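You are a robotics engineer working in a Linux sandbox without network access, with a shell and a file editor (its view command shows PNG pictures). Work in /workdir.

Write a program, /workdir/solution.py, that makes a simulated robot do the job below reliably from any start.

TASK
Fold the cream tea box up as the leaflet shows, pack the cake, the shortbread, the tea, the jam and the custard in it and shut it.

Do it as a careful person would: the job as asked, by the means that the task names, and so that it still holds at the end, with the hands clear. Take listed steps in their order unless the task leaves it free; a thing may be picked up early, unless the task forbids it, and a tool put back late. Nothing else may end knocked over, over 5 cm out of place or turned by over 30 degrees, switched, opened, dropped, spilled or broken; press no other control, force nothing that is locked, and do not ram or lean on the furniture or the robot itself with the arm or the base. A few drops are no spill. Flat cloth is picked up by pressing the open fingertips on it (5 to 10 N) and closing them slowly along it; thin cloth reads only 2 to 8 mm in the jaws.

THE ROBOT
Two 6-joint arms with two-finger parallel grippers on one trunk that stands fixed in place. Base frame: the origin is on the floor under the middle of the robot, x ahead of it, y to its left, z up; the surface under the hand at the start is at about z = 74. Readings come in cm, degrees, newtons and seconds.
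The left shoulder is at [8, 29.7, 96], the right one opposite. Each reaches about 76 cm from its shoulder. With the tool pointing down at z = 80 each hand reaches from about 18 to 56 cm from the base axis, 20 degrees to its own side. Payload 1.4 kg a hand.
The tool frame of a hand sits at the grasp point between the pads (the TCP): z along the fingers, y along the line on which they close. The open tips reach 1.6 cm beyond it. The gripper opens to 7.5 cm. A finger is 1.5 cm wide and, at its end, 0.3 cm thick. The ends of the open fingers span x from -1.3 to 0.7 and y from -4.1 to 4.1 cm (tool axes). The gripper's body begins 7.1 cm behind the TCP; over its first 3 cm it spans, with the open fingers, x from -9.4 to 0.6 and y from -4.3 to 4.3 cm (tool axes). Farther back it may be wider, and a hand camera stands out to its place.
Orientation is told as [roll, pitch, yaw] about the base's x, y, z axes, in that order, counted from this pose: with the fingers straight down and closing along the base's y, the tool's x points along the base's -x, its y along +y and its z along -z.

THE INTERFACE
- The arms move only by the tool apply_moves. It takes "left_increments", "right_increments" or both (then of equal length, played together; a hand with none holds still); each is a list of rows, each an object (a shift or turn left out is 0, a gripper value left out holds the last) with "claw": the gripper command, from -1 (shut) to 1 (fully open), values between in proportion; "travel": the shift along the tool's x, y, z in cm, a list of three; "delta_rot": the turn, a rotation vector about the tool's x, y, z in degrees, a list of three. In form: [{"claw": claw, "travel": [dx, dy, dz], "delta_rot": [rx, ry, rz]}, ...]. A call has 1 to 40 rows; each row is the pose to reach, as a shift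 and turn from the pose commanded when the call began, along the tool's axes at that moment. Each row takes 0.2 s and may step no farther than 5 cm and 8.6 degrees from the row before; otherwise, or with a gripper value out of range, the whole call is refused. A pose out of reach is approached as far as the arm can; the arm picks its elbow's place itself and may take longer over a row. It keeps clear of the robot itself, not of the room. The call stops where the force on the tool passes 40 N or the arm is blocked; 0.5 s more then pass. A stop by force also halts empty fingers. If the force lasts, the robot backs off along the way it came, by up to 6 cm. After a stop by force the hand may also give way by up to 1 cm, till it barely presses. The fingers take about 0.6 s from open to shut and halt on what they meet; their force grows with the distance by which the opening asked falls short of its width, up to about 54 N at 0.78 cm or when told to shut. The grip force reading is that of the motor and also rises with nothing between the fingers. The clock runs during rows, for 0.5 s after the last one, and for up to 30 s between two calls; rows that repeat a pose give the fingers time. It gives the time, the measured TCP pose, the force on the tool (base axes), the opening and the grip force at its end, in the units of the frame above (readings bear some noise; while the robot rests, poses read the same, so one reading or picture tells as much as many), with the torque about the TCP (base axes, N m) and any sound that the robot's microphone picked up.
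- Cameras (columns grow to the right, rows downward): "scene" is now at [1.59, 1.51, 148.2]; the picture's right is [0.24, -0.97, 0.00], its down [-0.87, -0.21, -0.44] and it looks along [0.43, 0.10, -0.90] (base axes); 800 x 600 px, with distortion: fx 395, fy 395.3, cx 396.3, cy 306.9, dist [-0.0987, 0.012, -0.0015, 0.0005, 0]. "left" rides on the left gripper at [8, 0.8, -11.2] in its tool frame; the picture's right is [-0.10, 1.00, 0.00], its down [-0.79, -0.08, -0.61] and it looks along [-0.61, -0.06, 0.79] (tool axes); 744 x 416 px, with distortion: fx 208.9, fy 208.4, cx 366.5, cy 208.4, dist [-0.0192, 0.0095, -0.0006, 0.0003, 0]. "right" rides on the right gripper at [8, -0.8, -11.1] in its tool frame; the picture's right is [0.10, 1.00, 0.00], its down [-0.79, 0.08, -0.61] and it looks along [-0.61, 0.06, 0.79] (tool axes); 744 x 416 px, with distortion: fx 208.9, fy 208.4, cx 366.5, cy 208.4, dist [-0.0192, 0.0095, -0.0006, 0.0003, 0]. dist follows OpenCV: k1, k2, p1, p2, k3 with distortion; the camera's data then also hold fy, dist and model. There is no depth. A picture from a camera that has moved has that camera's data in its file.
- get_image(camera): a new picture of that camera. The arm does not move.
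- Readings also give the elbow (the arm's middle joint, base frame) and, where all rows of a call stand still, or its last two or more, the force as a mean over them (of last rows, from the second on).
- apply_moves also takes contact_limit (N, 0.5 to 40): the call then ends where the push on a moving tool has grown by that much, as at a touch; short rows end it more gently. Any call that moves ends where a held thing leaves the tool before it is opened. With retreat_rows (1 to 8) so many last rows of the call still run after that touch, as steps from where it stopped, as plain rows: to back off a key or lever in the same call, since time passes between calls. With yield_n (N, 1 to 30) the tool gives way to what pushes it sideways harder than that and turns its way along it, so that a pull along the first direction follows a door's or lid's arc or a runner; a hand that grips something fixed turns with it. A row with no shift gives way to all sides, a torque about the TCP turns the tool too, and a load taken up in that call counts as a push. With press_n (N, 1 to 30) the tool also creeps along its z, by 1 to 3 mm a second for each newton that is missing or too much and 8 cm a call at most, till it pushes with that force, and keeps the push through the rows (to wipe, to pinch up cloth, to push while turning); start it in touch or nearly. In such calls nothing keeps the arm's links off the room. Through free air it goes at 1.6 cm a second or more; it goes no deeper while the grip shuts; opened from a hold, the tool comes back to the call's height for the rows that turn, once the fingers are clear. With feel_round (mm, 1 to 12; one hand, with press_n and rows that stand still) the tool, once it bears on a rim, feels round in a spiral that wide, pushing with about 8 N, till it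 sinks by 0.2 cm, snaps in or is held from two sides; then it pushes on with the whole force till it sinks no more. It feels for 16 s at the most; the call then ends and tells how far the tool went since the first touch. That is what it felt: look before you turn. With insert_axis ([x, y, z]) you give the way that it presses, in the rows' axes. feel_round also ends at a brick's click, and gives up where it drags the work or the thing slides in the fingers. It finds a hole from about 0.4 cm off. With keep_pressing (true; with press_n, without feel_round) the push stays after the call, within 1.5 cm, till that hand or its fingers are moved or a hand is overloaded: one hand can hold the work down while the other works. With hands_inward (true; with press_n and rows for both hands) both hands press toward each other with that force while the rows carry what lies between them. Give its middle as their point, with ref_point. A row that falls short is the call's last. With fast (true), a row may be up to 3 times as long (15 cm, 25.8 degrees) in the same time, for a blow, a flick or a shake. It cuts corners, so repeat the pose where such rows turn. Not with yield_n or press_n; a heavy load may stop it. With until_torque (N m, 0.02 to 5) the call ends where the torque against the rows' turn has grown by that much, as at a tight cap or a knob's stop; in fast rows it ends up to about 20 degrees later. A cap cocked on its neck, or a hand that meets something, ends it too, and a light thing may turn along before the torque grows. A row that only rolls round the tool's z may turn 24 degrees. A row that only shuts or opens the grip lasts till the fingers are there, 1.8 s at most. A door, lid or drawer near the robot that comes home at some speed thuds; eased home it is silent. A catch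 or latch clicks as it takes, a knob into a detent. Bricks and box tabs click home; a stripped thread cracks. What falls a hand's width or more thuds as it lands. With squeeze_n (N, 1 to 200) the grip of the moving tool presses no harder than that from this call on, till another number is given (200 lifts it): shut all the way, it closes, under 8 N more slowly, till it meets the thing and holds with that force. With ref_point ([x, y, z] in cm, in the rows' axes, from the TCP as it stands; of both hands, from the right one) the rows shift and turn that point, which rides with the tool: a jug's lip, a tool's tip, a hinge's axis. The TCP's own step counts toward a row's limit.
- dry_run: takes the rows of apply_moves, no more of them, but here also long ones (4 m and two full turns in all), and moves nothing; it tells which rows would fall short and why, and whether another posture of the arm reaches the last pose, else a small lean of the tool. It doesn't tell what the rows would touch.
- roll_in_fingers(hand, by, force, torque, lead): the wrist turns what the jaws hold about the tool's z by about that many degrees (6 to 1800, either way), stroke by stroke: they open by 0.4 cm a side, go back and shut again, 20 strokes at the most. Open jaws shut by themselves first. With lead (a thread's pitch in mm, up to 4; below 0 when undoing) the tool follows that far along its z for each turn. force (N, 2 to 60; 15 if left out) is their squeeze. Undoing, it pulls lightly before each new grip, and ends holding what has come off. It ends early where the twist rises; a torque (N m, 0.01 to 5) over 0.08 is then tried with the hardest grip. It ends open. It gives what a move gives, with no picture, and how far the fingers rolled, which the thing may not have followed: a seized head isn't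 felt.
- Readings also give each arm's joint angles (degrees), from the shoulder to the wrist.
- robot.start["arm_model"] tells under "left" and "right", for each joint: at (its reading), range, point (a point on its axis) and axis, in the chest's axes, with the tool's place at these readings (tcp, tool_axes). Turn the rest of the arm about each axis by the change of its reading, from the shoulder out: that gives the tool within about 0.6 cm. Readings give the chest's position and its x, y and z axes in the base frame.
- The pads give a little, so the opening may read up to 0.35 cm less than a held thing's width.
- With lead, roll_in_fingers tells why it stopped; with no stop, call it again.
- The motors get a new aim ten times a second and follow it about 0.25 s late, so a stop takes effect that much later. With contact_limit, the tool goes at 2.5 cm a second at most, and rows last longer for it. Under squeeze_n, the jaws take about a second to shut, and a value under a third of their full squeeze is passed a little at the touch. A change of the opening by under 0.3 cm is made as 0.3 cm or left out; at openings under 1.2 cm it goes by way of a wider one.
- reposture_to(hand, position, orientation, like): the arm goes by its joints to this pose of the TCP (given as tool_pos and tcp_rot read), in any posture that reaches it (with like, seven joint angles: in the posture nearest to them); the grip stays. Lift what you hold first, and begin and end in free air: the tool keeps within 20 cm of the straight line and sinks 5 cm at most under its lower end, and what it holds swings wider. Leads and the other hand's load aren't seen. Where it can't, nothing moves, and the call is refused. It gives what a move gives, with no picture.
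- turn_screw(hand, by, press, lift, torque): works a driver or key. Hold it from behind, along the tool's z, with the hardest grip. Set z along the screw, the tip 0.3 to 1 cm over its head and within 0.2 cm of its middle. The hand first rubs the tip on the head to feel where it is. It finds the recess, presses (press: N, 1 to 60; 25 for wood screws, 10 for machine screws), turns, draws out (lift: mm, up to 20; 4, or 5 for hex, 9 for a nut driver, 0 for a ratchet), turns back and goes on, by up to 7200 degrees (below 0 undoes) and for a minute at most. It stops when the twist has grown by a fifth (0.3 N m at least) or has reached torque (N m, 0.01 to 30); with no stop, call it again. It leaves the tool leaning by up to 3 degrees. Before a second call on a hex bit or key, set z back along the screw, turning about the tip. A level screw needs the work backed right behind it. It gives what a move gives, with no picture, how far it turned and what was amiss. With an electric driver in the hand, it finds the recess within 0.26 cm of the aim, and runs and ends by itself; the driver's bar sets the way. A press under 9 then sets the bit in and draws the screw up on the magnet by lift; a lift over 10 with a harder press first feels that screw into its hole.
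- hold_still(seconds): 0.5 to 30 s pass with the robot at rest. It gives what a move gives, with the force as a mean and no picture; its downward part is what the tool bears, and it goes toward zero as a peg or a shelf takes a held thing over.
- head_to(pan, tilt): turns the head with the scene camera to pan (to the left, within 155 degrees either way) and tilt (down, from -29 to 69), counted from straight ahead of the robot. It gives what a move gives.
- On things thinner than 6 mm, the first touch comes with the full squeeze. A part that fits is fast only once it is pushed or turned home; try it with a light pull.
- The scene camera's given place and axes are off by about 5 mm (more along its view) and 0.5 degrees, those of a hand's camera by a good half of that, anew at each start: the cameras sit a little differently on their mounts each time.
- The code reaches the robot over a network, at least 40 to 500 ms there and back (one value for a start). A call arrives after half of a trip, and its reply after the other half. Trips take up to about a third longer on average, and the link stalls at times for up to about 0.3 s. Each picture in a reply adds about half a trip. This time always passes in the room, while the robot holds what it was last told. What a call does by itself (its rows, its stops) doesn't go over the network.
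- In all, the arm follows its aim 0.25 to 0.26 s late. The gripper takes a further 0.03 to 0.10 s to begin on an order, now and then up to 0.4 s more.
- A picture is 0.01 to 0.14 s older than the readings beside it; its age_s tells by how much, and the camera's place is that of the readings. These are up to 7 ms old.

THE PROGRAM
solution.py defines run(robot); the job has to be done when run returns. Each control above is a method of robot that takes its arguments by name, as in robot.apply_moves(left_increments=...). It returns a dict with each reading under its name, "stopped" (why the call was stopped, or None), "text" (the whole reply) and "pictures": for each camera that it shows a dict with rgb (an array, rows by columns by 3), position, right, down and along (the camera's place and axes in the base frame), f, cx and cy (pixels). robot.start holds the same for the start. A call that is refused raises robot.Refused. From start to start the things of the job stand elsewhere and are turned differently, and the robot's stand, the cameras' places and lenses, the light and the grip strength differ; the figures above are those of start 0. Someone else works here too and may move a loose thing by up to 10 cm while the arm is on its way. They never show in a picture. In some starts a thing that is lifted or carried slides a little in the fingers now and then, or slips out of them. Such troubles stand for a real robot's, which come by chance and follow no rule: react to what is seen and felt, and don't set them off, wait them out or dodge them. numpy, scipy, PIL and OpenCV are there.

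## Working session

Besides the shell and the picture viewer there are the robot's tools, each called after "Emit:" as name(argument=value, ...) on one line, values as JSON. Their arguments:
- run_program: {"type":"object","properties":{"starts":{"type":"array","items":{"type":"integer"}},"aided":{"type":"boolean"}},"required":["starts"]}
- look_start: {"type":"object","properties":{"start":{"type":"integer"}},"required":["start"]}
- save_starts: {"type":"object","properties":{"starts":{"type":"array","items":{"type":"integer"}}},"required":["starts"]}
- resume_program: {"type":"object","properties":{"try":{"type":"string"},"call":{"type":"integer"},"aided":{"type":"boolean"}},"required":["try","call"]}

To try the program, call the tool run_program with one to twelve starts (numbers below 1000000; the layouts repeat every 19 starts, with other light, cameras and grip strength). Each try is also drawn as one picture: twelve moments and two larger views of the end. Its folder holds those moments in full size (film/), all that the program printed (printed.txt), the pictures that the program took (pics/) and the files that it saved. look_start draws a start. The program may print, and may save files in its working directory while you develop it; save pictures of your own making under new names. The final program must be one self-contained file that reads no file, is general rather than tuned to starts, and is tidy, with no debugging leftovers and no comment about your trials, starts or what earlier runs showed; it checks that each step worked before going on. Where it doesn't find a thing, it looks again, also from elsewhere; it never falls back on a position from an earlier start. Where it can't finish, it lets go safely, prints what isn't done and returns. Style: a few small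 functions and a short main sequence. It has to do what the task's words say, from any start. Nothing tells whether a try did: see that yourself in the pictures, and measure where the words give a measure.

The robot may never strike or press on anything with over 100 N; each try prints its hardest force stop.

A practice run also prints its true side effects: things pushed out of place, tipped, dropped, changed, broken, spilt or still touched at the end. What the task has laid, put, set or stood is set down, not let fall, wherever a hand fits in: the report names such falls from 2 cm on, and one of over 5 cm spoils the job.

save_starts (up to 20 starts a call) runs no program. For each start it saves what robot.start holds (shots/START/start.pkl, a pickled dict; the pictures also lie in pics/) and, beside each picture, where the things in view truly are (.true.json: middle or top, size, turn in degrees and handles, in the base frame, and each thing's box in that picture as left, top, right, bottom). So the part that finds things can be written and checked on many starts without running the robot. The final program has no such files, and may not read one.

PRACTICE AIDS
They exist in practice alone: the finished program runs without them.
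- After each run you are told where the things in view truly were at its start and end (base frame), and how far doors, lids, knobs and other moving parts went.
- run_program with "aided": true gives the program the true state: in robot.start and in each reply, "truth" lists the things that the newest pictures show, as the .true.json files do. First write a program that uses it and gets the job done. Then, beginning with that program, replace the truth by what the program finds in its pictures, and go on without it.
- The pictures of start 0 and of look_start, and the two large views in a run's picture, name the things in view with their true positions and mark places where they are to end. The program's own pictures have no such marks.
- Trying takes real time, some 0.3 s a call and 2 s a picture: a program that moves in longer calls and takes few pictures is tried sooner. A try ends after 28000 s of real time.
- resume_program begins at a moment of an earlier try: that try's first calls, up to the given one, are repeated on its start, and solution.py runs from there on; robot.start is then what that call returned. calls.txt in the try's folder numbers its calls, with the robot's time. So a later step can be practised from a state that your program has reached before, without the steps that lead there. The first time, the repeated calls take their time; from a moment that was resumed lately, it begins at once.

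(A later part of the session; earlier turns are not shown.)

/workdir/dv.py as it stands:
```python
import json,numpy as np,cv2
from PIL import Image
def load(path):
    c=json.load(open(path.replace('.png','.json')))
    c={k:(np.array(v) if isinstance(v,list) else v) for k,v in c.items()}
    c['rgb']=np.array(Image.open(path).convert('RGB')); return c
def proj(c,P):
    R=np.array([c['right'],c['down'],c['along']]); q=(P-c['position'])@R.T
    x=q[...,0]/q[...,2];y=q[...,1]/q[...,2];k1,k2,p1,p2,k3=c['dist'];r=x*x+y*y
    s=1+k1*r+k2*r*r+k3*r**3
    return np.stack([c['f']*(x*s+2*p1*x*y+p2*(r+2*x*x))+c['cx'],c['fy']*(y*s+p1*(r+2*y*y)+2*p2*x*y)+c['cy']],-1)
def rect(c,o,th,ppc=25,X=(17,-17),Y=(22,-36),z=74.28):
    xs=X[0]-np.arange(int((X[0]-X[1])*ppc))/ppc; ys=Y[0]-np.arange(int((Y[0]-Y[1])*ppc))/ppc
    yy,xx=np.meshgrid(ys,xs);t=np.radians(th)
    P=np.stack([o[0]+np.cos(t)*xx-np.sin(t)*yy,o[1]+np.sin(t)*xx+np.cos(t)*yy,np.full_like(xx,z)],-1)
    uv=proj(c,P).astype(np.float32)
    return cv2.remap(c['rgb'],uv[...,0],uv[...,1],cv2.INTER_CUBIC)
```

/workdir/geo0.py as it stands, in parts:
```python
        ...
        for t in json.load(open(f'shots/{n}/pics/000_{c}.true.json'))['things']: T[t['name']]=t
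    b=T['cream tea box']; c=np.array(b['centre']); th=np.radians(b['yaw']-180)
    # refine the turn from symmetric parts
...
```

View /workdir/v/a.png

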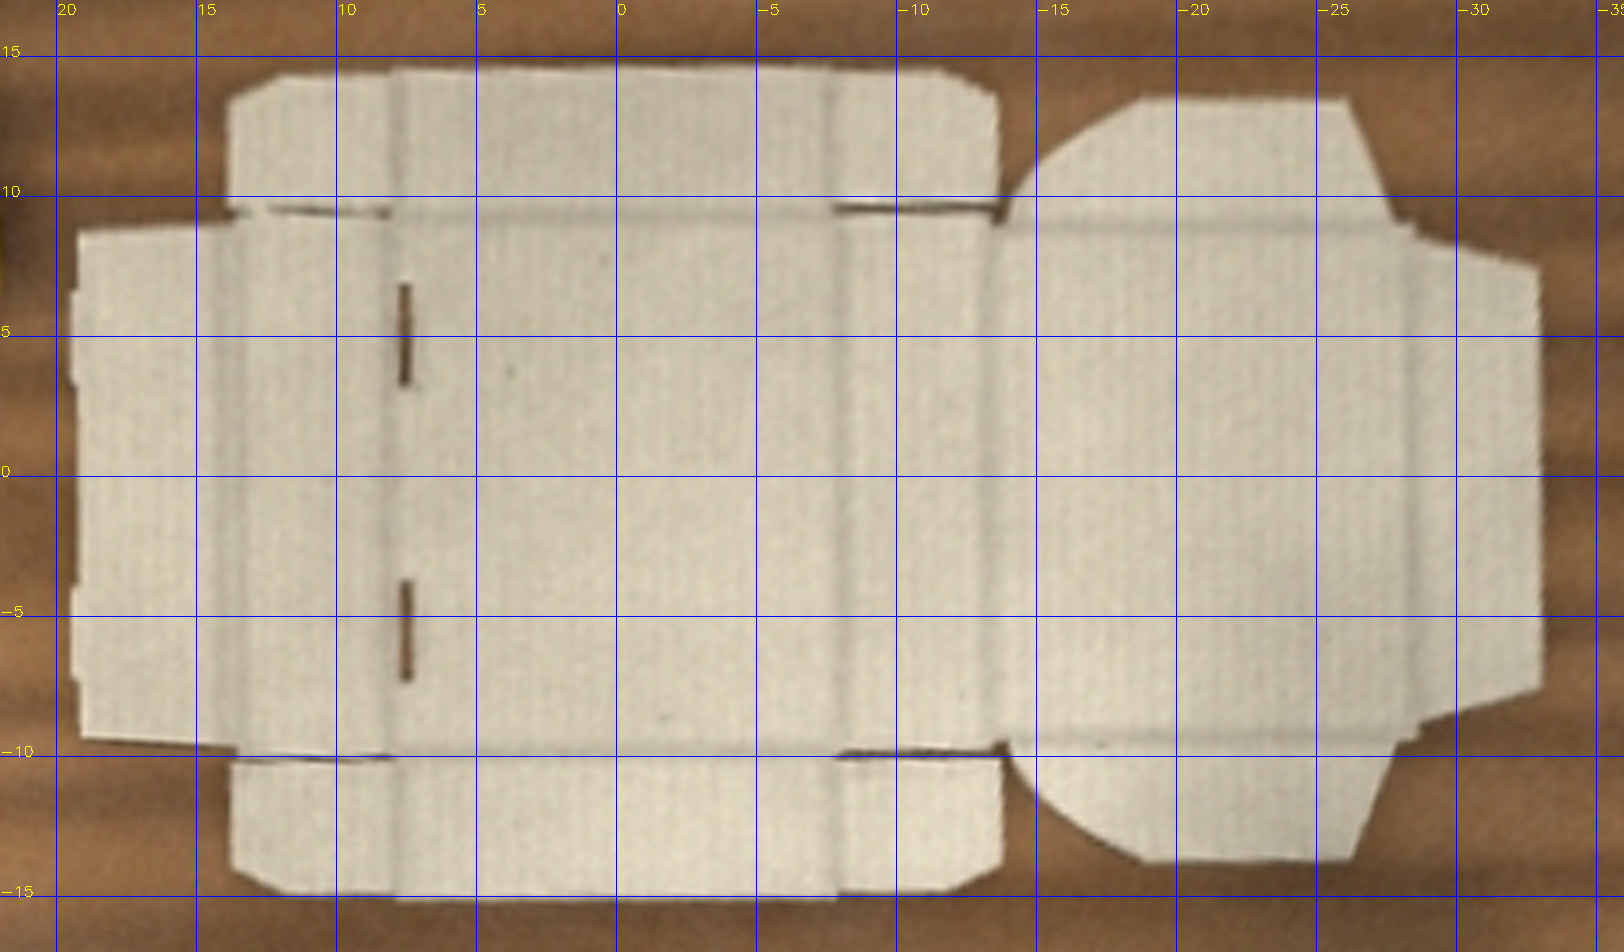

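```bash
cd /workdir && cat > kin.py <<'EOF'
import numpy as np, time, pickle
from scipy.spatial.transform import Rotation as Rot
R0=np.diag([-1.,1,-1])
def rpy(r,p,y): return Rot.from_euler('xyz',[r,p,y],degrees=True).as_matrix()@R0
def rv(v): return Rot.from_rotvec(v).as_matrix()
def rodr(a,t):
    K=np.array([[0,-a[2],a[1]],[a[2],0,-a[0]],[-a[1],a[0],0]])
    return np.eye(3)+np.sin(t)*K+(1-np.cos(t))*K@K
J6=[0,1,3,4,5,6]
class Kin:
    def __init__(s,start,side):
        m=start['arm_model'][side]; c=np.array([0,0,96.])
        s.at=np.radians(m['at'])[J6]; s.pt=np.array(m['point'])[J6]+c; s.ax=np.array(m['axis'])[J6]
        s.ax/=np.linalg.norm(s.ax,axis=1)[:,None]
        s.lim=np.radians(m['range'])[J6]; s.tcp=np.array(m['tcp'])+c
        s.R=Rot.from_matrix(np.array(m['tool_axes']).T).as_matrix()
    def fk(s,q):
        R=np.eye(3);t=np.zeros(3);P=[];A=[]
        for i in range(6):
            P.append(R@s.pt[i]+t);A.append(R@s.ax[i])
            Q=rodr(s.ax[i],q[i]-s.at[i]); t=t+R@(s.pt[i]-Q@s.pt[i]); R=R@Q
        p=R@s.tcp+t;P=np.array(P);A=np.array(A)
        return p,R@s.R,np.vstack([np.cross(A,p-P).T,A.T]),P
    def ik(s,p,R,q=None):
        q=s.at.copy() if q is None else q.copy()
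        for _ in range(60):
            p0,R0_,J,_=s.fk(q)
            e=np.r_[p-p0,Rot.from_matrix(R@R0_.T).as_rotvec()*20];J=J*np.array([1,1,1,20,20,20])[:,None]
            if np.abs(e).max()<1e-3: break
            d=np.linalg.solve(J.T@J+.05*np.eye(6),J.T@e); d*=min(1,.4/np.abs(d).max()); q=np.clip(q+d,s.lim[:,0],s.lim[:,1])
        return q,np.abs(e).max()
EOF
cat > lib1.py <<'EOF'
LOG=[]
class Arm:
    def __init__(s,robot,side):
        s.robot=robot; s.side=side; s.k=Kin(robot.start,side); s.last=robot.start
        s.p=np.array(robot.start[side+'_tool_pos'],float); s.R=rpy(*robot.start[side+'_tcp_rot']); s.claw=1
    def rows(s,way,step=3.5,turn=7):
        out=[];p,R=s.p,s.R
        for (q,Q) in way:
            q=np.array(q,float)
            r=Rot.from_matrix(R.T@Q).as_rotvec()
            n=max(1,int(np.ceil(max(np.linalg.norm(q-p)/step,np.degrees(np.linalg.norm(r))/turn))))
            for i in range(1,n+1): out.append((p+(q-p)*i/n,R@rv(r*i/n)))
            p,R=q,Q
        return out
    def enc(s,poses):
        return [dict(claw=s.claw,travel=(s.R.T@(p-s.p)).tolist(),delta_rot=Rot.from_matrix(s.R.T@R).as_rotvec(degrees=True).tolist()) for p,R in poses]
    def go(s,p,R=None,step=3.5,hold=0,**kw):
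        R=s.R if R is None else R
        P=s.rows([(p,R)],step); P+=P[-1:]*hold
        while P:
            c,P=P[:40],P[40:]
            r=s.robot.apply_moves(**{s.side+'_increments':s.enc(c)},**kw)
            s.p,s.R=c[-1]
        s.last=r
        LOG.append(('go',s.side,s.p,s.R,{k:v for k,v in r.items() if k!='pictures'}))
        return r
    def show(s,t=''):
        r=s.last
        print(t,s.side,'cmd',s.p.round(2),'read',r[s.side+'_tool_pos'],r[s.side+'_tcp_rot'],r[s.side+'_wrist_force'],r['stopped'])
def extra(r): return [l for l in r['text'].split('\n') if not l.startswith(('left_','right_','chest','head','clock'))]
EOF
cat kin.py lib1.py > solution.py; cat >> solution.py <<'EOF'
def run(robot):
    L=Arm(robot,'left');R=Arm(robot,'right')
    rng=np.random.default_rng(1)
    L.go([25,45,100],rpy(0,0,0)); R.go([22,-48,100],rpy(0,0,0))
    LOG.append(('pic','scene',robot.get_image(camera='scene')))
    b=[t for t in robot.start['truth'] if t['name']=='cream tea box'][0]['centre']
    for A in (R,L):
        n=0
        while n<22:
            p=np.array([b[0]-4,b[1]+(6 if A is L else -3),85])+rng.uniform(-1,1,3)*[9,12,3]
            Q=rpy(rng.uniform(-30,30),rng.uniform(-30,15),rng.uniform(-90,90)+(30 if A is R else -40))
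            q=np.radians(A.last[A.side+'_joint angles'])[J6]; ok=True
            for a,B in A.rows([(p,Q)]):
                q,e=A.k.ik(a,B,q); ok&=e<.01 and (q>A.k.lim[:,0]+.08).all() and (q<A.k.lim[:,1]-.08).all()
            if not ok: continue
            n+=1
            r=A.go(p,Q,hold=3)
            if len(extra(r))>1: print(extra(r))
            LOG.append(('pic',A.side,robot.get_image(camera=A.side)))
        if A is R:
            R.go(R.p+[0,0,5],rpy(0,-10,20));R.go([b[0],b[1],80],rpy(0,0,0)); R.claw=-1; R.go(R.p,hold=3); R.show()
            for z in np.arange(78,72,-.5):
                R.go([b[0],b[1],z],hold=2);R.show()
            R.go([b[0],b[1],80]);R.show()
            print(robot.dry_run(right_increments=[dict(travel=[-40,0,0])])['text'])
            print(robot.dry_run(right_increments=[dict(travel=[-1,0,0])]))
            r=R.go([b[0],b[1],72],contact_limit=5);R.show();print(extra(r))
            r=R.go(R.p,hold=2);R.show();print(extra(r))
            r=R.go(R.p,hold=5,press_n=8,keep_pressing=True);R.show();print(extra(r))
            r=R.last=robot.hold_still(seconds=2);R.show();print(extra(r))
            r=R.go(R.p+[0,0,10]);R.show();print(extra(r))
            r=robot.reposture_to(hand='right',position=[22,-48,100],orientation=[0,0,0]);R.last=r;R.p=np.array([22,-48,100.]);R.R=rpy(0,0,0);R.show();print(extra(r))
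    pickle.dump((robot.start,LOG),open('log.pkl','wb'))
EOF
```

```text
(no output)
```

Emit:
run_program(starts=[12], aided=true)

```text
start 12: the program ran to its end; ended at 193 s after 115 calls; force stops 0; side effects: none; picture: runs/004_start12/film.png
truly, at the start (base frame, cm): cream tea box middle [35.7, -11.5, 74.1], turned -174.0 degrees; cake middle [28.0, 19.8, 75.2], turned 87.0 degrees; cream tea box inside top [35.8, -11.6, 74.3], turned -174.0 degrees; shortbread middle [48.1, 17.0, 75.0], turned 75.0 degrees; tea middle [39.1, 18.6, 74.9], turned -14.0 degrees; jam middle [27.2, 11.1, 75.0], turned -2.0 degrees; custard middle [57.2, 1.7, 75.2], turned -178.0 degrees; cream tea box right lid wing middle [26.8, -34.0, 74.1], turned to 0.0 degrees (shut 90.0, open 0.0); cream tea box inner wall middle [34.0, 5.2, 74.1], turned to -0.0 degrees (shut 90.0, open 0.0); cream tea box lid flap middle [38.9, -42.3, 74.1], turned to 0.0 degrees (shut 90.0, open 0.0); cream tea box lid middle [37.9, -32.5, 74.1], turned to 0.0 degrees (shut 90.0, open 0.0); cream tea box wall top middle [34.3, 2.3, 74.1], turned to -0.0 degrees (shut 90.0, open 0.0); cream tea box front wall middle [34.6, -0.7, 74.1], turned to -0.0 degrees (shut 90.0, open 0.0); cream tea box right back ear middle [24.6, -23.4, 74.1], turned to 0.0 degrees (shut 90.0, open 0.0); cream tea box left front ear middle [46.9, 0.5, 74.1], turned to -0.0 degrees (shut 90.0, open 0.0); cream tea box back wall middle [36.9, -22.2, 74.1], turned to -0.0 degrees (shut 90.0, open 0.0)
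truly, at the end (base frame, cm): cream tea box middle [35.7, -11.5, 74.2], turned -174.0 degrees; cake middle [28.0, 19.8, 75.2], turned 87.0 degrees; cream tea box inside top [35.8, -11.6, 74.3], turned -174.0 degrees; shortbread middle [48.1, 17.0, 75.0], turned 75.0 degrees; tea middle [39.1, 18.6, 74.9], turned -14.0 degrees; jam middle [27.2, 11.1, 75.0], turned -2.0 degrees; custard middle [57.2, 1.7, 75.2], turned -178.0 degrees; cream tea box right front ear middle [22.4, -2.0, 74.2], turned to 0.0 degrees (shut 90.0, open 0.0); cream tea box wall top middle [34.3, 2.3, 74.2], turned to -0.0 degrees (shut 90.0, open 0.0); cream tea box inner wall middle [34.0, 5.2, 74.1], turned to -0.0 degrees (shut 90.0, open 0.0); cream tea box front wall middle [34.6, -0.7, 74.2], turned to 0.0 degrees (shut 90.0, open 0.0); cream tea box right side middle [23.5, -12.7, 74.2], turned to 0.0 degrees (shut 90.0, open 0.0); cream tea box left front ear middle [46.9, 0.5, 74.2], turned to 0.0 degrees (shut 90.0, open 0.0); cream tea box left side middle [48.0, -10.2, 74.2], turned to 0.0 degrees (shut 90.0, open 0.0); cream tea box right back ear middle [24.6, -23.4, 74.2], turned to 0.0 degrees (shut 90.0, open 0.0); cream tea box back wall middle [36.9, -22.2, 74.2], turned to 0.0 degrees (shut 90.0, open 0.0)
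truly, parts that move: cream tea box right lid wing turns from 90 (shut) to 0 (open) degrees: 0 at the start, 0 to 0 on the way, 0 at the end; cream tea box inner wall turns from 90 (shut) to 0 (open) degrees: -0 at the start, -0 to -0 on the way, -0 at the end; cream tea box lid flap turns from 90 (shut) to 0 (open) degrees: 0 at the start, 0 to 0 on the way, -0 at the end; cream tea box lid turns from 90 (shut) to 0 (open) degrees: 0 at the start, 0 to 0 on the way, -0 at the end; cream tea box wall top turns from 90 (shut) to 0 (open) degrees: -0 at the start, -0 to -0 on the way, -0 at the end; cream tea box front wall turns from 90 (shut) to 0 (open) degrees: -0 at the start, -0 to -0 on the way, 0 at the end; cream tea box right back ear turns from 90 (shut) to 0 (open) degrees: 0 at the start, 0 to 0 on the way, 0 at the end; cream tea box left front ear turns from 90 (shut) to 0 (open) degrees: -0 at the start, -0 to -0 on the way, 0 at the end
': [26.1, -12.5, 74.2], 'now': 0.0, 'shut_open': [90.0, 0.0]}, {'name': 'cream tea box left side', 'centre': [48.0, -10.2, 74.2], 'moves': 'turns', 'axis': [0.1, -0.99, 0.0], 'pivot': [45.3, -10.5, 74.2], 'now': 0.0, 'shut_open': [90.0, 0.0]}, {'name': 'cream tea box wall top', 'centre': [34.3, 2.3, 74.2], 'moves': 'turns', 'axis': [0.99, 0.1, 0.0], 'pivot': [34.4, 1.9, 74.2], 'now': -0.0, 'shut_open': [90.0, 0.0]}, {'name': 'cream tea box right back ear', 'centre': [24.6, -23.4, 74.2], 'handles': [[25.3, -25.6, 74.2]], 'moves': 'turns', 'axis': [-0.99, -0.1, 0.0], 'pivot': [24.2, -20.5, 74.2], 'now': 0.0, 'shut_open': [90.0, 0.0]}, {'name': 'cream tea box right front ear', 'centre': [22.4, -2.0, 74.2], 'handles': [[22.6, 0.3, 74.2]], 'moves': 'turns', 'axis': [0.99, 0.1, 0.0], 'pivot': [22.6, -5.0, 74.2], 'now': 0.0, 'shut_open':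 [90.0, 0.0]}, {'name': 'cream tea box left back ear', 'centre': [49.1, -20.9, 74.2], 'handles': [[48.3, -23.3, 74.2]], 'moves': 'turns', 'axis': [-0.99, -0.1, 0.0], 'pivot': [48.9, -18.0, 74.2], 'now': 0.0, 'shut_open': [90.0, 0.0]}, {'name': 'cream tea box left front ear', 'centre': [46.9, 0.5, 74.2], 'handles': [[45.6, 2.6, 74.2]], 'moves': 'turns', 'axis': [0.99, 0.1, 0.0], 'pivot': [47.2, -2.4, 74.2], 'now': 0.0, 'shut_open': [90.0, 0.0]}], 'pictures': {}}
 right cmd [ 35.7 -11.5  72. ] read [36.16, -11.51, 75.94] [0.4, -0.5, 0.2] [-0.6, 0.2, 1.7] stopped in row 3 (right hand): the force on the tool changed by as much as was asked; the commanded pose now lies on the row's line, as far along as the tool got
["right joints allow a turn about the tool's z of: [90.0, -150.0]", "stopped in row 3 (right hand): the force on the tool changed by as much as was asked; the commanded pose now lies on the row's line, as far along as the tool got"]
 right cmd [ 35.7 -11.5  72. ] read [36.16, -11.51, 75.95] [0.4, -0.5, 0.2] [0.3, -0.5, 1.4] None
["right joints allow a turn about the tool's z of: [90.0, -150.0]"]
 right cmd [ 35.7 -11.5  72. ] read [36.17, -11.52, 75.89] [0.4, -0.5, 0.2] [-1.7, -1.7, 9.7] None
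["right joints allow a turn about the tool's z of: [90.0, -150.0]"]
 right cmd [ 35.7 -11.5  72. ] read [36.17, -11.54, 75.87] [0.4, -0.4, 0.2] [-2.6, -1.6, 10.7] None
[]
 right cmd [ 35.7 -11.5  82. ] read [36.45, -11.39, 83.41] [0.9, -1.4, 0.2] [1.6, -0.6, -1.8] None
["right joints allow a turn about the tool's z of: [90.0, -150.0]"]
 right cmd [ 22. -48. 100.] read [22.51, -48.39, 100.02] [-1.0, -0.9, -2.3] [3.2, -1.0, 1.3] None
[]
```

```bash
cd /workdir; cut -c1-260 runs/004_start12/printed.txt | head -30; ls runs/004_start12; cat > an1.py <<'EOF'
from kin import *
st,LOG=pickle.load(open('runs/004_start12/log.pkl','rb'))
np.set_printoptions(suppress=True,precision=2,linewidth=170)
for side in ['right','left']:
    k=Kin(st,side); D=[];T=[];E=[]
    G=[l for l in LOG if l[0]=='go' and l[1]==side][1:23+(17 if side=='right' else 0)]
    for _,_,p,R,r in G:
        q=np.radians(r[side+'_joint angles'])[J6]
        qc,e=k.ik(p,R,q); p0,R0_,J,_=k.fk(q)
        w=np.r_[np.array(r[side+'_wrist_force'])/100,r[side+'_moment']]
        D.append(np.degrees(qc-q));T.append(J.T@w);E.append(p0-r[side+'_tool_pos'])
    D=np.array(D);T=np.array(T)
    print(side,'fk err',np.abs(E).max(0))
    for d,t in zip(D,T): print(d,t)
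    for j in range(6):
        a=np.polyfit(T[:,j],D[:,j],1);print(j,a,'kp',57.3/a[0],'res',np.std(D[:,j]-np.polyval(a,T[:,j])))
EOF
python3 an1.py
```

```text
 right cmd [ 35.7 -11.5  80. ] read [35.85, -11.75, 80.25] [-0.1, -0.3, 0.4] [-2.9, -0.7, 2.1] None
 right cmd [ 35.7 -11.5  78. ] read [36.11, -11.57, 78.49] [0.0, -0.6, 0.4] [0.3, -0.4, 1.7] None
 right cmd [ 35.7 -11.5  77.5] read [36.22, -11.49, 78.16] [0.1, -0.7, 0.4] [0.4, -1.1, 1.3] None
 right cmd [ 35.7 -11.5  77. ] read [36.17, -11.53, 77.63] [0.1, -0.7, 0.4] [-0.8, 0.4, 1.4] None
 right cmd [ 35.7 -11.5  76.5] read [36.22, -11.5, 77.15] [0.1, -0.7, 0.4] [-0.1, -0.4, 2.1] None
 right cmd [ 35.7 -11.5  76. ] read [36.23, -11.49, 76.67] [0.2, -0.8, 0.4] [-0.1, 0.2, 2.1] None
 right cmd [ 35.7 -11.5  75.5] read [36.28, -11.48, 76.17] [0.2, -0.7, 0.3] [-0.2, 0.1, 1.8] None
 right cmd [ 35.7 -11.5  75. ] read [36.27, -11.47, 75.91] [0.2, -0.7, 0.3] [0.6, 0.1, 3.6] None
 right cmd [ 35.7 -11.5  74.5] read [36.27, -11.47, 75.89] [0.2, -0.7, 0.3] [-0.4, -1.3, 7.8] None
 right cmd [ 35.7 -11.5  74. ] read [36.26, -11.46, 75.87] [0.2, -0.7, 0.3] [-1.5, -2.3, 11.1] None
 right cmd [ 35.7 -11.5  73.5] read [36.26, -11.46, 75.86] [0.2, -0.7, 0.3] [-2.3, -2.3, 12.6] None
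 right cmd [ 35.7 -11.5  73. ] read [36.26, -11.43, 75.85] [0.3, -0.6, 0.3] [-3.9, -3.9, 15.9] None
 right cmd [ 35.7 -11.5  72.5] read [36.26, -11.42, 75.84] [0.4, -0.4, 0.2] [-3.3, -3.1, 18.4] None
 right cmd [ 35.7 -11.5  80. ] read [35.67, -11.75, 79.21] [-0.1, 0.5, 0.2] [0.9, -1.6, -1.6] None
right hand would fall short: row 1 (row 1: joint 4 at its end (1 is at the shoulder); short by 24.6 cm and 0.0 degrees; no clear posture reaches the last pose from here)
{'stopped': None, 'text': 'every row is in reach', 'every row is in reach': '', 'truth': [{'name': 'cream tea box', 'centre': [35.7, -11.5, 74.2], 'size': [19.3, 16.3, 0.3], 'yaw': -174.0, 'tilt': 0, 'foot_top_z': [74.0, 74.3]}, {'name': 'cake', 'centre': [28.
 right cmd [ 35.7 -11.5  72. ] read [36.16, -11.51, 75.94] [0.4, -0.5, 0.2] [-0.6, 0.2, 1.7] stopped in row 3 (right hand): the force on the tool changed by as much as was asked; the commanded pose now lies on the row's line, as far along as the tool got
["right joints allow a turn about the tool's z of: [90.0, -150.0]", "stopped in row 3 (right hand): the force on the tool changed by as much as was asked; the commanded pose now lies on the row's line, as far along as the tool got"]
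 right cmd [ 35.7 -11.5  72. ] read [36.16, -11.51, 75.95] [0.4, -0.5, 0.2] [0.3, -0.5, 1.4] None
["right joints allow a turn about the tool's z of: [90.0, -150.0]"]
 right cmd [ 35.7 -11.5  72. ] read [36.17, -11.52, 75.89] [0.4, -0.5, 0.2] [-1.7, -1.7, 9.7] None
["right joints allow a turn about the tool's z of: [90.0, -150.0]"]
 right cmd [ 35.7 -11.5  72. ] read [36.17, -11.54, 75.87] [0.4, -0.4, 0.2] [-2.6, -1.6, 10.7] None
[]
 right cmd [ 35.7 -11.5  82. ] read [36.45, -11.39, 83.41] [0.9, -1.4, 0.2] [1.6, -0.6, -1.8] None
["right joints allow a turn about the tool's z of: [90.0, -150.0]"]
 right cmd [ 22. -48. 100.] read [22.51, -48.39, 100.02] [-1.0, -0.9, -2.3] [3.2, -1.0, 1.3] None
[]
calls.txt
film
film.png
log.pkl
pics
printed.txt
solution.py
right fk err [0.07 0.05 0.04]
[-0.01  0.75 -0.7  -0.88 -0.78  0.52] [ 0.33  0.23  1.37  0.96 -0.13 -0.02]
[ 0.27  0.96 -1.    0.63  0.89 -0.37] [-0.61  0.31  1.54  1.11  0.03  0.01]
[ 0.4  -0.97  0.59 -0.53 -0.49  0.74] [-0.01 -0.39 -1.56 -0.99  0.1   0.03]
[-0.02 -0.73  0.78  0.68 -0.51 -0.38] [ 0.2  -0.36 -1.13 -0.72 -0.12 -0.05]
[-0.27  0.98 -0.96  0.09 -0.8   0.25] [ 0.75  0.83  1.66  0.95 -0.27  0.13]
[-0.51  0.58  0.49  0.56  0.74 -0.63] [ 0.22 -0.49 -0.74 -0.33 -0.15 -0.01]
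[ 0.57  0.22  0.57 -0.7   1.43  0.89] [-0.06 -0.34 -0.71 -0.23  0.15 -0.11]
[ 0.36  0.43 -0.53  0.36 -0.4  -0.32] [-0.07  0.14  0.9   0.66 -0.    0.15]
[ 0.49  0.65 -0.78 -0.79 -0.72  0.97] [0.23 0.62 1.79 1.18 0.09 0.14]
[ 0.11  0.4  -0.27  0.38  0.69  0.99] [ 0.18  0.17  0.83  0.55 -0.1   0.03]
[-0.14 -1.38  0.96 -0.65  0.69  0.88] [-0.03 -0.33 -1.35 -0.87 -0.19 -0.01]
[ 0.51 -1.2   0.86 -0.95 -0.41 -0.2 ] [-0.63 -0.26 -1.14 -0.66  0.31  0.01]
[ 0.29  0.33  0.88 -0.97  1.08 -0.45] [-0.11 -0.53 -0.37 -0.04  0.09  0.01]
[-0.01  0.68 -0.58  0.6  -0.16  0.74] [-0.01  0.56  1.47  0.91 -0.05 -0.11]
[ 0.12 -1.33  0.8  -0.94  1.28 -0.76] [ 0.46 -0.31 -1.51 -1.03 -0.3   0.15]
[ 0.44 -0.75  0.8  -0.76 -0.66 -0.04] [-0.32 -0.66 -1.33 -0.63  0.11  0.08]
[-0.05  0.74 -0.53  0.24  1.14  0.97] [ 0.38  0.74  2.02  1.47 -0.18 -0.23]
[-0.23 -1.3   0.68 -0.95 -0.53 -0.47] [ 0.14  0.07 -0.81 -0.53 -0.12  0.01]
[-0.03  0.37 -0.2  -0.14 -0.28  0.69] [-0.04  0.44  1.83  1.3   0.02 -0.03]
[ 0.21  1.   -0.94  0.65  1.24  0.89] [-0.13  0.81  1.85  1.17  0.03 -0.19]
[ 0.12 -0.92  0.8  -0.56 -0.3  -0.37] [ 0.14 -0.27 -0.8  -0.45 -0.09  0.11]
[-0.24  0.51 -0.59  0.35  1.12  0.82] [ 0.05  0.41  1.52  1.02 -0.07 -0.23]
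[-0.09 -0.99 -0.79  1.06 -0.76 -1.6 ] [ 0.12  0.63  0.71  0.17 -0.02  0.09]
[ 0.28  0.76 -1.13 -0.13 -0.49  1.08] [ 0.28  1.21  2.22  1.28  0.03 -0.14]
[ 0.28  0.46 -0.13 -0.13 -0.19  0.68] [ 0.36 -0.21  0.74  0.8  -0.07 -0.07]
[ 0.18  0.49  0.58 -0.57 -0.19  0.58] [-0.15 -0.52 -0.26  0.11  0.14 -0.05]
[ 0.28  0.63  0.82 -0.76 -0.19  0.58] [-0.33 -0.37 -0.12  0.12  0.23 -0.13]
[ 0.28  0.68  0.75 -0.74 -0.19  0.58] [ 0.33 -0.33  0.01  0.22 -0.13 -0.04]
[ 0.18  0.55  0.86 -0.81 -0.19  0.58] [-0.06 -0.58 -0.17  0.21  0.06 -0.06]
[ 0.28  0.73  0.74 -0.67 -0.19  0.58] [ 0.13 -0.66 -0.3   0.12  0.01 -0.04]
[ 0.28  0.62  0.9  -0.83 -0.19  0.58] [ 0.12 -0.53 -0.2   0.14  0.03 -0.05]
[ 0.28  1.02  0.94 -1.27 -0.19  0.58] [-0.02 -1.26 -0.75  0.05  0.02 -0.06]
[ 0.28  1.64  1.06 -2.01 -0.19  0.58] [-0.31 -2.4  -0.85  0.53  0.05 -0.07]
[ 0.18  2.37  1.26 -2.84 -0.19  0.58] [-0.4  -3.25 -0.84  0.96  0.03 -0.12]
[ 0.18  3.11  1.34 -3.65 -0.19  0.58] [-0.27 -3.64 -0.83  1.15 -0.02 -0.1 ]
[ 0.28  3.76  1.39 -4.46  0.01  0.58] [-0.42 -4.34 -0.52  1.76 -0.03 -0.21]
[ 0.28  4.42  1.53 -5.46  0.21  0.58] [-0.34 -5.33 -1.25  1.66 -0.17 -0.11]
[ 0.38 -1.14 -0.33  0.97  0.21  0.58] [-0.59  0.49  0.23 -0.11  0.39 -0.12]
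[ 0.38  5.59  1.14 -6.14  0.11  0.58] [ 0.19 -0.51 -0.13  0.14 -0.04 -0.01]
0 [-0.35  0.17] kp -165.00301819331239 res 0.20932042449102367
1 [-0.66  0.29] kp -87.12189410065592 res 1.201075013663433
2 [-0.61  0.36] kp -93.34142038674243 res 0.37151078189303866
3 [-0.44 -0.68] kp -129.57094389565066 res 1.5805257141676117
4 [-0.58  0.03] kp -99.62504609808137 res 0.63560558854868
5 [-3.39  0.23] kp -16.886186467464775 res 0.49479256891277407
left fk err [0.05 0.08 0.05]
[ 0.51  0.17 -1.19  0.05 -0.07 -0.26] [-0.4   0.32  1.52  1.11  0.12  0.14]
[ 0.01 -0.85  0.28  1.49 -0.26  0.82] [ 0.61 -0.67 -1.53 -1.   -0.29  0.14]
[ 0.63 -2.03 -0.85  0.88 -1.13 -0.45] [-0.01  0.7   0.25 -0.33  0.06  0.02]
[ 0.81  0.16 -0.07 -0.43  0.51 -0.12] [-0.48 -0.13  0.45  0.39  0.17 -0.03]
[ 0.15 -2.2   0.29  1.29 -1.02  0.87] [ 0.42 -0.09 -1.21 -1.01 -0.12 -0.02]
[ 0.54  0.64 -1.21  1.   -1.17  0.58] [ 0.59  0.72  2.09  2.05  0.   -0.3 ]
[ 0.28 -2.04  0.45 -0.09  0.29  0.75] [ 0.28 -0.01 -1.29 -1.11 -0.21  0.12]
[ 0.44 -0.9   0.44 -0.35 -0.95 -0.32] [-0.1  -0.53 -0.71 -0.3   0.07  0.01]
[ 0.13  0.78 -1.31  1.12 -1.    0.61] [ 0.11  0.45  1.74  1.6   0.05 -0.32]
[ 0.19 -2.16  0.47 -0.24 -1.16 -0.56] [ 0.6   0.21 -1.18 -0.93 -0.31 -0.13]
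[ 0.58  0.25  0.    0.15 -0.95  0.9 ] [ 0.28 -1.18 -0.89 -0.2   0.   -0.09]
[ 0.65  0.96 -1.72  1.22  0.23 -0.35] [-0.51  0.97  2.29  2.12  0.04  0.3 ]
[ 0.41 -2.32  0.7  -0.48 -1.26 -0.14] [-0.42 -0.2  -1.63 -1.31  0.2  -0.17]
[ 0.56 -2.2   0.36 -0.41  0.41  0.69] [-0.28  0.05 -1.13 -0.81  0.06 -0.17]
[ 0.45  0.35 -1.35  1.55  0.51  1.06] [-0.38  0.47  1.65  1.05  0.13  0.05]
[ 0.21 -1.85  0.2   1.73  0.42  1.32] [ 0.45 -0.11 -0.95 -0.6  -0.25  0.09]
[ 0.17 -1.68 -1.08  1.4  -0.96 -0.07] [ 0.44  1.17  0.88  0.22 -0.2   0.09]
[ 0.63  0.67 -1.34  1.21  0.04  0.79] [-0.59  0.83  2.17  1.48  0.23 -0.27]
[ 0.49  0.98 -1.25  1.08 -1.31 -0.17] [ 0.57  0.9   2.31  1.9  -0.08 -0.02]
[ 0.56 -1.79  0.14  1.09  0.07  0.81] [-0.08 -0.38 -1.3  -0.91 -0.02  0.13]
[ 0.49  0.61 -1.18  0.77 -0.86 -0.32] [-0.07  1.49  2.83  2.19  0.02 -0.17]
[ 0.8  -2.18  0.42 -0.31  0.59 -0.18] [ 0.1  -0.33 -1.53 -1.04 -0.07 -0.02]
0 [-0.32  0.46] kp -177.67888571341177 res 0.17384107399069945
1 [ 0.76 -0.92] kp 75.50001224716576 res 1.1662534951911732
2 [-0.49 -0.29] kp -116.33927718886201 res 0.24587649784877127
3 [0.23 0.57] kp 247.99020725957024 res 0.6998139231296495
4 [ 0.41 -0.4 ] kp 140.4938004758233 res 0.6881717332303925
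5 [-0.26  0.28] kp -218.6586991650473 res 0.5780433946670207
```

```bash
cd /workdir && cat > flat.py <<'EOF'
from kin import *
from dv import *
HALF=[(0,19.1),(3.5,19.1),(3.6,19.4),(6.8,19.4),(6.9,19.1),(9.1,19.1),(9.35,14.13),(9.4,13.65),(13.8,13.65),(14.8,11.9),(14.8,7.82),(14.97,7.82),(14.97,-7.82),(14.8,-7.82),(14.8,-11.9),(13.8,-13.65),(9.9,-13.65),None,(9.3,-14.1),(10.2,-14.45),(11.2,-15.3),(12.4,-16.8),(13.7,-19.1),(13.7,-26.4),(9.3,-28.1),None,(8.75,-28.76),(7.55,-33.25),(0,-33.25)]
def samples(step=.5):
    P=[];N=[];I=[]
    for sg in (1,-1):
        for i,(a,b) in enumerate(zip(HALF,HALF[1:])):
            if a is None or b is None: continue
            a=np.array(a)*[sg,1];b=np.array(b)*[sg,1];l=np.linalg.norm(b-a)
            if l<.6: continue
            n=max(1,int(l/step));d=(b-a)/l
            for t in (np.arange(n)+.5)/n: P.append(a+(b-a)*t);N.append(np.array([-d[1],d[0]])*sg);I.append(i)
    return np.array(P),np.array(N),np.array(I)
def feats(rgb):
    f=cv2.GaussianBlur(rgb.astype(np.float32),(0,0),.7)+4
    return np.log(f[...,0]/f[...,2]),f.mean(2),f
def moved(c,d,about):
    Q=rv(d[3:]); o=dict(c); o['position']=about+Q@(c['position']-about)+d[:3]
    for k in('right','down','along'): o[k]=Q@c[k]
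    return o
def fit(c,o,th,about,z=74.25):
    P,N,I=samples();t=np.radians(th);M=np.array([[np.cos(t),-np.sin(t)],[np.sin(t),np.cos(t)]])
    P=np.c_[P@M.T+o,np.full(len(P),z)];N=np.c_[N@M.T,np.zeros(len(P))]
    w,lum,f=feats(c['rgb']);d=np.zeros(6)
    wood=(w>.62)&(lum>25); card=(~wood)&(lum>85)
    S=np.where(wood,-1,np.where(card,1,0)).astype(np.float32)
    for rad in (40,40,30,20,12,8,5,4,3,3):
        cc=moved(c,d,about); uv=proj(cc,P); dep=(P-cc['position'])@cc['along']
        tn=proj(cc,P+.05*np.cross(N,[0,0,1]))-uv; n=np.c_[-tn[:,1],tn[:,0]]; n/=np.linalg.norm(n,axis=1)[:,None]
        n*=np.sign(((proj(cc,P+.05*N)-uv)*n).sum(1))[:,None]
        s=np.arange(-rad-3,rad+3.1,.5);g=(uv[:,None]+s[None,:,None]*n[:,None]).astype(np.float32)
        pr=cv2.remap(S,g[...,0],g[...,1],cv2.INTER_LINEAR,borderValue=0)
        cs=np.cumsum(pr,1);k=6
        sc=(cs[:,k:-k]-cs[:,:-2*k])/k-(cs[:,2*k:]-cs[:,k:-k])/k; ss=s[k:-k]+.25
        j=np.argmax(sc-np.abs(ss)/rad*.2,1); ok=(sc[np.arange(len(j)),j]>1.5)&(dep>2); off=ss[j]
        if rad<=5:
            pl=cv2.remap(f[...,2],g[...,0],g[...,1],cv2.INTER_LINEAR)
            for i in np.where(ok)[0]:
                seg=pl[i,j[i]:j[i]+2*k+1]; hi,lo=seg[:2].mean(),seg[-2:].mean()
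                off[i]=s[j[i]]-.25+.5*np.clip((seg-lo)/(hi-lo),0,1).sum()
        J=np.stack([((proj(moved(c,d+e,about),P)-uv)*n).sum(1)/e.sum() for e in np.diag([.01]*3+[.001]*3)],1)
        x=np.zeros(6);pri=1/np.array([2,2,2,.1,.1,.1])**2
        for _ in range(8):
            r=off-J@x;W=ok/(1+(r/max(.5,rad/5))**2)
            H=J.T@(J*W[:,None])+np.diag(pri); x=np.linalg.solve(H,J.T@(W*off)-pri*d)
        d=d+x
    return d,ok,off-J@x,np.sqrt(np.diag(np.linalg.inv(H))),moved(c,d,about),P,I,N,n
if __name__=='__main__':
    import sys
    np.set_printoptions(suppress=True,precision=2,linewidth=170)
    st,LOG=pickle.load(open(sys.argv[1]+'/log.pkl','rb'));out=[];ims=[];RES={}
    for a,b in zip(LOG,LOG[1:]):
        if b[0]!='pic' or b[1]=='scene':continue
        side=b[1];c=b[2]['pictures'][side];r=a[4]
        bx=[t for t in st['truth'] if t['name']=='cream tea box'][0]
        tcp=np.array(r[side+'_tool_pos'])
        d,ok,res,sd,cc,P,I,N,n=fit(c,np.array(bx['centre'][:2]),float(sys.argv[2]),tcp)
        print(side,np.array(r[side+'_joint angles'])[J6],d[:3],np.degrees(d[3:]),ok.sum(),np.median(np.abs(res[ok])).round(2),sd[:3])
        sc=((proj(cc,P+.05*N)-proj(cc,P))*n).sum(1)/.05
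        for i in np.where(ok&(np.abs(res)<3)&(sc>5))[0]: RES.setdefault(I[i],[]).append(res[i]/sc[i])
        out.append((side,r,d,sd,ok.sum(),np.median(np.abs(res[ok])),a[2],a[3]))
        im=c['rgb'].copy()
        for (u,v),k in zip(proj(cc,P),ok):
            if abs(u)<2000 and abs(v)<2000: cv2.circle(im,(int(u),int(v)),1,(0,255,0) if k else (255,0,0),-1)
        ims.append(im)
    for i in sorted(RES): print(HALF[i],HALF[i+1],np.median(RES[i]).round(2),len(RES[i]))
    pickle.dump((st,out),open(sys.argv[1]+'/fit.pkl','wb'))
    Image.fromarray(np.vstack([np.hstack(ims[i:i+2]) for i in (0,10,24)])).save('v/a.png')
EOF
python3 flat.py runs/004_start12 5.9
```

```text
right [ 34.2  19.8 122.1  15.4  70.   18. ] [-0.08 -0.4   0.76] [ 1.25 -2.19  1.74] 93 0.09 [0.13 0.22 0.12]
right [ 36.   32.3  97.6  53.1 117.5  -0.3] [-0.53  0.79  0.42] [ 1.29 -1.31  0.41] 132 0.08 [0.1  0.13 0.03]
right [ 48.4  11.6 126.6  24.6 106.7  33.5] [-0.74  0.09  0.76] [ 1.2  -1.12  1.5 ] 154 0.08 [0.04 0.1  0.08]
right [ 31.8 -16.1 145.5  35.9  83.8 -82.6] [-0.19 -0.1   1.05] [ 1.43 -2.26  1.81] 69 0.06 [0.88 0.87 0.82]
right [ 29.1  20.  111.3  32.5  69.8 -80.3] [-0.29 -0.37  1.1 ] [ 1.03 -3.08  1.5 ] 55 0.08 [0.31 0.43 0.84]
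right [ 21.1  20.2 110.2  64.3  85.4 -84.8] [-0.52  0.66  0.13] [ 1.3  -5.14  0.67] 77 0.15 [0.33 0.1  0.17]
right [ 63.1  -3.9 144.6  24.5 110.6 -33.3] [-0.78  0.38  0.77] [ 1.05 -0.56  1.24] 99 0.07 [0.09 0.3  0.2 ]
right [ 22.7  10.7 117.6  47.6  84.5 -52. ] [-0.9   0.89  1.48] [-0.67 -2.88 -0.28] 97 0.13 [0.3  0.26 0.29]
right [ 40.6  15.  116.1  46.6  63.7 -46.8] [-0.13 -0.11  0.65] [ 1.74 -2.52  0.76] 58 0.08 [0.59 0.7  0.24]
right [  5.4  15.7 117.9  62.1  72.  -21.1] [ 0.18 -0.31  0.31] [ 1.52 -3.51  1.24] 103 0.09 [0.05 0.06 0.06]
right [ -2.2  11.8 124.1  51.1  75.3   6.2] [-0.09 -0.3   0.59] [ 0.99 -3.27  1.37] 147 0.1 [0.03 0.07 0.04]
right [ 25.8  -1.2 137.6  21.9  62.4  -0.3] [-0.52  0.04  0.45] [ 0.94 -3.67  0.45] 118 0.16 [0.14 0.22 0.08]
right [ 33.2   7.1 133.3  12.1  97.7 -73.7] [-0.16  0.17  0.81] [ 1.28 -1.47  2.06] 87 0.1 [0.39 0.39 0.48]
right [ 18.1  18.8 109.1  46.7 113.6  21.7] [-0.52  0.55  0.71] [ 1.15 -1.54  1.3 ] 146 0.13 [0.07 0.11 0.04]
right [ 30.3  16.9 122.9  32.2 121.9  17.4] [-0.64  0.52  0.61] [ 1.21 -0.86  1.  ] 130 0.11 [0.11 0.2  0.03]
right [ 33.9  12.3 125.1  38.8  77.9  17.2] [-0.23  0.1   0.54] [ 1.56 -2.49  0.86] 108 0.17 [0.03 0.05 0.04]
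right [29.1 34.9 83.5 65.6 98.9 53.6] [-0.46  0.38  0.73] [ 1.96 -1.68  1.37] 176 0.16 [0.08 0.07 0.03]
right [ 20.9  11.1 134.2   5.1  90.5 -52. ] [-1.4   0.47  1.8 ] [-1.37 -2.5  -0.07] 95 0.12 [0.26 0.14 0.39]
right [ 16.2  21.9 110.6  46.9  95.   -6.6] [-0.27  0.42  0.79] [ 0.96 -2.18  1.25] 129 0.11 [0.11 0.14 0.04]
right [ 42.3  27.4  96.   52.8 101.1  35.8] [-0.61  0.39  0.66] [ 1.68 -1.13  1.46] 149 0.07 [0.11 0.16 0.12]
right [ 32.8 -11.7 149.6  25.1  98.3 -10.2] [-0.56  0.47  0.87] [ 0.94 -1.83  1.29] 156 0.12 [0.04 0.04 0.06]
right [ 31.1  18.4 119.3  34.4 107.9  65. ] [-0.82  0.39  0.81] [ 1.57 -1.57  1.72] 173 0.17 [0.04 0.05 0.02]
left [ 55.   24.  111.4  29.4  96.3 -47.4] [-0.03  0.39  0.09] [ 2.32 -2.69  0.31] 84 0.1 [0.13 0.06 0.17]
left [ 46.3  27.4 101.3  37.8 101.3  82.4] [-0.28 -0.21 -0.29] [ 2.07 -2.48 -0.56] 111 0.11 [0.12 0.21 0.18]
left [ 46.4  25.8 103.4  53.8  82.7 -14.1] [ 0.04  0.28 -0.3 ] [ 1.67 -3.1  -0.28] 33 0.09 [0.3  0.56 0.42]
left [ 56.4  32.6 103.4   9.6 104.1 -16.2] [ 0.04  0.52 -0.35] [ 1.63 -2.14  0.21] 69 0.13 [0.4  0.19 0.18]
left [ 49.9  29.9 106.4  30.8  89.2   4.9] [-0.33  0.13 -0.18] [ 2.75 -2.6  -0.2 ] 85 0.14 [0.16 0.05 0.08]
left [58.7 57.  50.4 72.4 82.4 37.9] [ 0.09  0.   -0.6 ] [ 2.19 -2.91 -0.56] 112 0.1 [0.05 0.08 0.04]
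left [ 57.2  27.2 103.9  56.  106.4  38.5] [-0.2  -0.27 -0.19] [ 1.99 -2.94 -0.96] 117 0.1 [0.13 0.05 0.07]
left [ 64.   25.8 110.6  22.7  89.5 -38.8] [ 0.09  0.58 -0.29] [ 2.05 -3.13  0.34] 73 0.12 [0.43 0.3  0.13]
left [ 65.8  50.9  64.2  69.5  99.5 108.2] [-0.   -0.13 -0.64] [ 1.34 -3.27 -1.29] 116 0.17 [0.03 0.04 0.05]
left [ 51.4  31.8 101.   31.7 107.8 -78.6] [-1.34 -0.09 -1.88] [  1.95 -11.17  -0.44] 93 0.18 [0.08 0.08 0.25]
left [ 65.4  33.6  96.5  30.3  91.6 -16.5] [-0.15  0.27 -0.38] [ 2.43 -3.47  0.72] 62 0.09 [0.49 0.42 0.1 ]
left [ 68.6  53.9  52.5  64.2  92.8 -54.3] [ 0.21  0.44 -0.28] [ 1.79 -3.14 -0.26] 93 0.12 [0.2  0.12 0.09]
left [ 44.7  35.9  95.6  47.2  61.6 -70.9] [ 0.08  0.93 -0.45] [ 2.71 -2.7  -0.5 ] 45 0.1 [1.17 1.48 1.16]
left [ 65.1  24.7 112.3  17.6  88.2 -57.6] [ 0.14  0.56 -0.35] [ 2.03 -2.94  0.27] 69 0.16 [0.33 0.21 0.12]
left [ 70.4  27.  108.   20.9  98.  -45. ] [-0.03  0.48 -0.27] [ 1.84 -3.35  0.45] 80 0.14 [0.35 0.25 0.1 ]
left [ 51.5  22.8 122.6   5.2 115.8  80. ] [-0.37 -0.23 -0.08] [ 2.   -2.04  0.07] 91 0.11 [0.12 0.21 0.16]
left [ 39.9  15.3 126.9  11.6  76.6 -52.7] [-0.21  0.34 -0.18] [ 2.96 -2.01  0.8 ] 53 0.1 [0.14 0.1  0.07]
left [56.2 32.7 90.8 46.5 95.4 29.2] [-0.09  0.08 -0.33] [ 2.16 -2.68 -0.14] 120 0.11 [0.08 0.07 0.07]
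left [37.8 48.6 63.5 50.2 67.  10. ] [-0.32 -0.03 -0.3 ] [ 3.   -1.9   0.34] 125 0.15 [0.07 0.05 0.06]
left [ 56.1  20.9 108.8  32.5 102.4  70.1] [-0.06 -0.11 -0.28] [ 2.1  -2.28  0.13] 135 0.1 [0.14 0.07 0.09]
left [62.8 49.7 62.5 61.  96.3 30.8] [-0.03  0.08 -0.48] [ 2.07 -2.98 -0.2 ] 138 0.13 [0.05 0.08 0.04]
left [ 65.6  27.6 110.   33.7 112.8  -9.5] [-0.03  0.23 -0.19] [ 2.26 -3.39 -0.1 ] 70 0.08 [0.07 0.06 0.27]
(0, 19.1) (3.5, 19.1) -0.0 210
(3.6, 19.4) (6.8, 19.4) -0.0 158
(6.9, 19.1) (9.1, 19.1) 0.01 90
(9.1, 19.1) (9.35, 14.13) 0.01 180
(9.4, 13.65) (13.8, 13.65) 0.01 141
(13.8, 13.65) (14.8, 11.9) -0.03 40
(14.8, 11.9) (14.8, 7.82) -0.01 96
(14.97, 7.82) (14.97, -7.82) 0.0 303
(14.8, -7.82) (14.8, -11.9) -0.02 107
(14.8, -11.9) (13.8, -13.65) -0.02 63
(13.8, -13.65) (9.9, -13.65) 0.18 161
(9.3, -14.1) (10.2, -14.45) 0.08 10
(10.2, -14.45) (11.2, -15.3) 0.08 38
(11.2, -15.3) (12.4, -16.8) 0.09 54
(12.4, -16.8) (13.7, -19.1) 0.03 105
(13.7, -19.1) (13.7, -26.4) -0.01 203
(13.7, -26.4) (9.3, -28.1) -0.0 73
(8.75, -28.76) (7.55, -33.25) 0.01 87
(7.55, -33.25) (0, -33.25) -0.0 129
```

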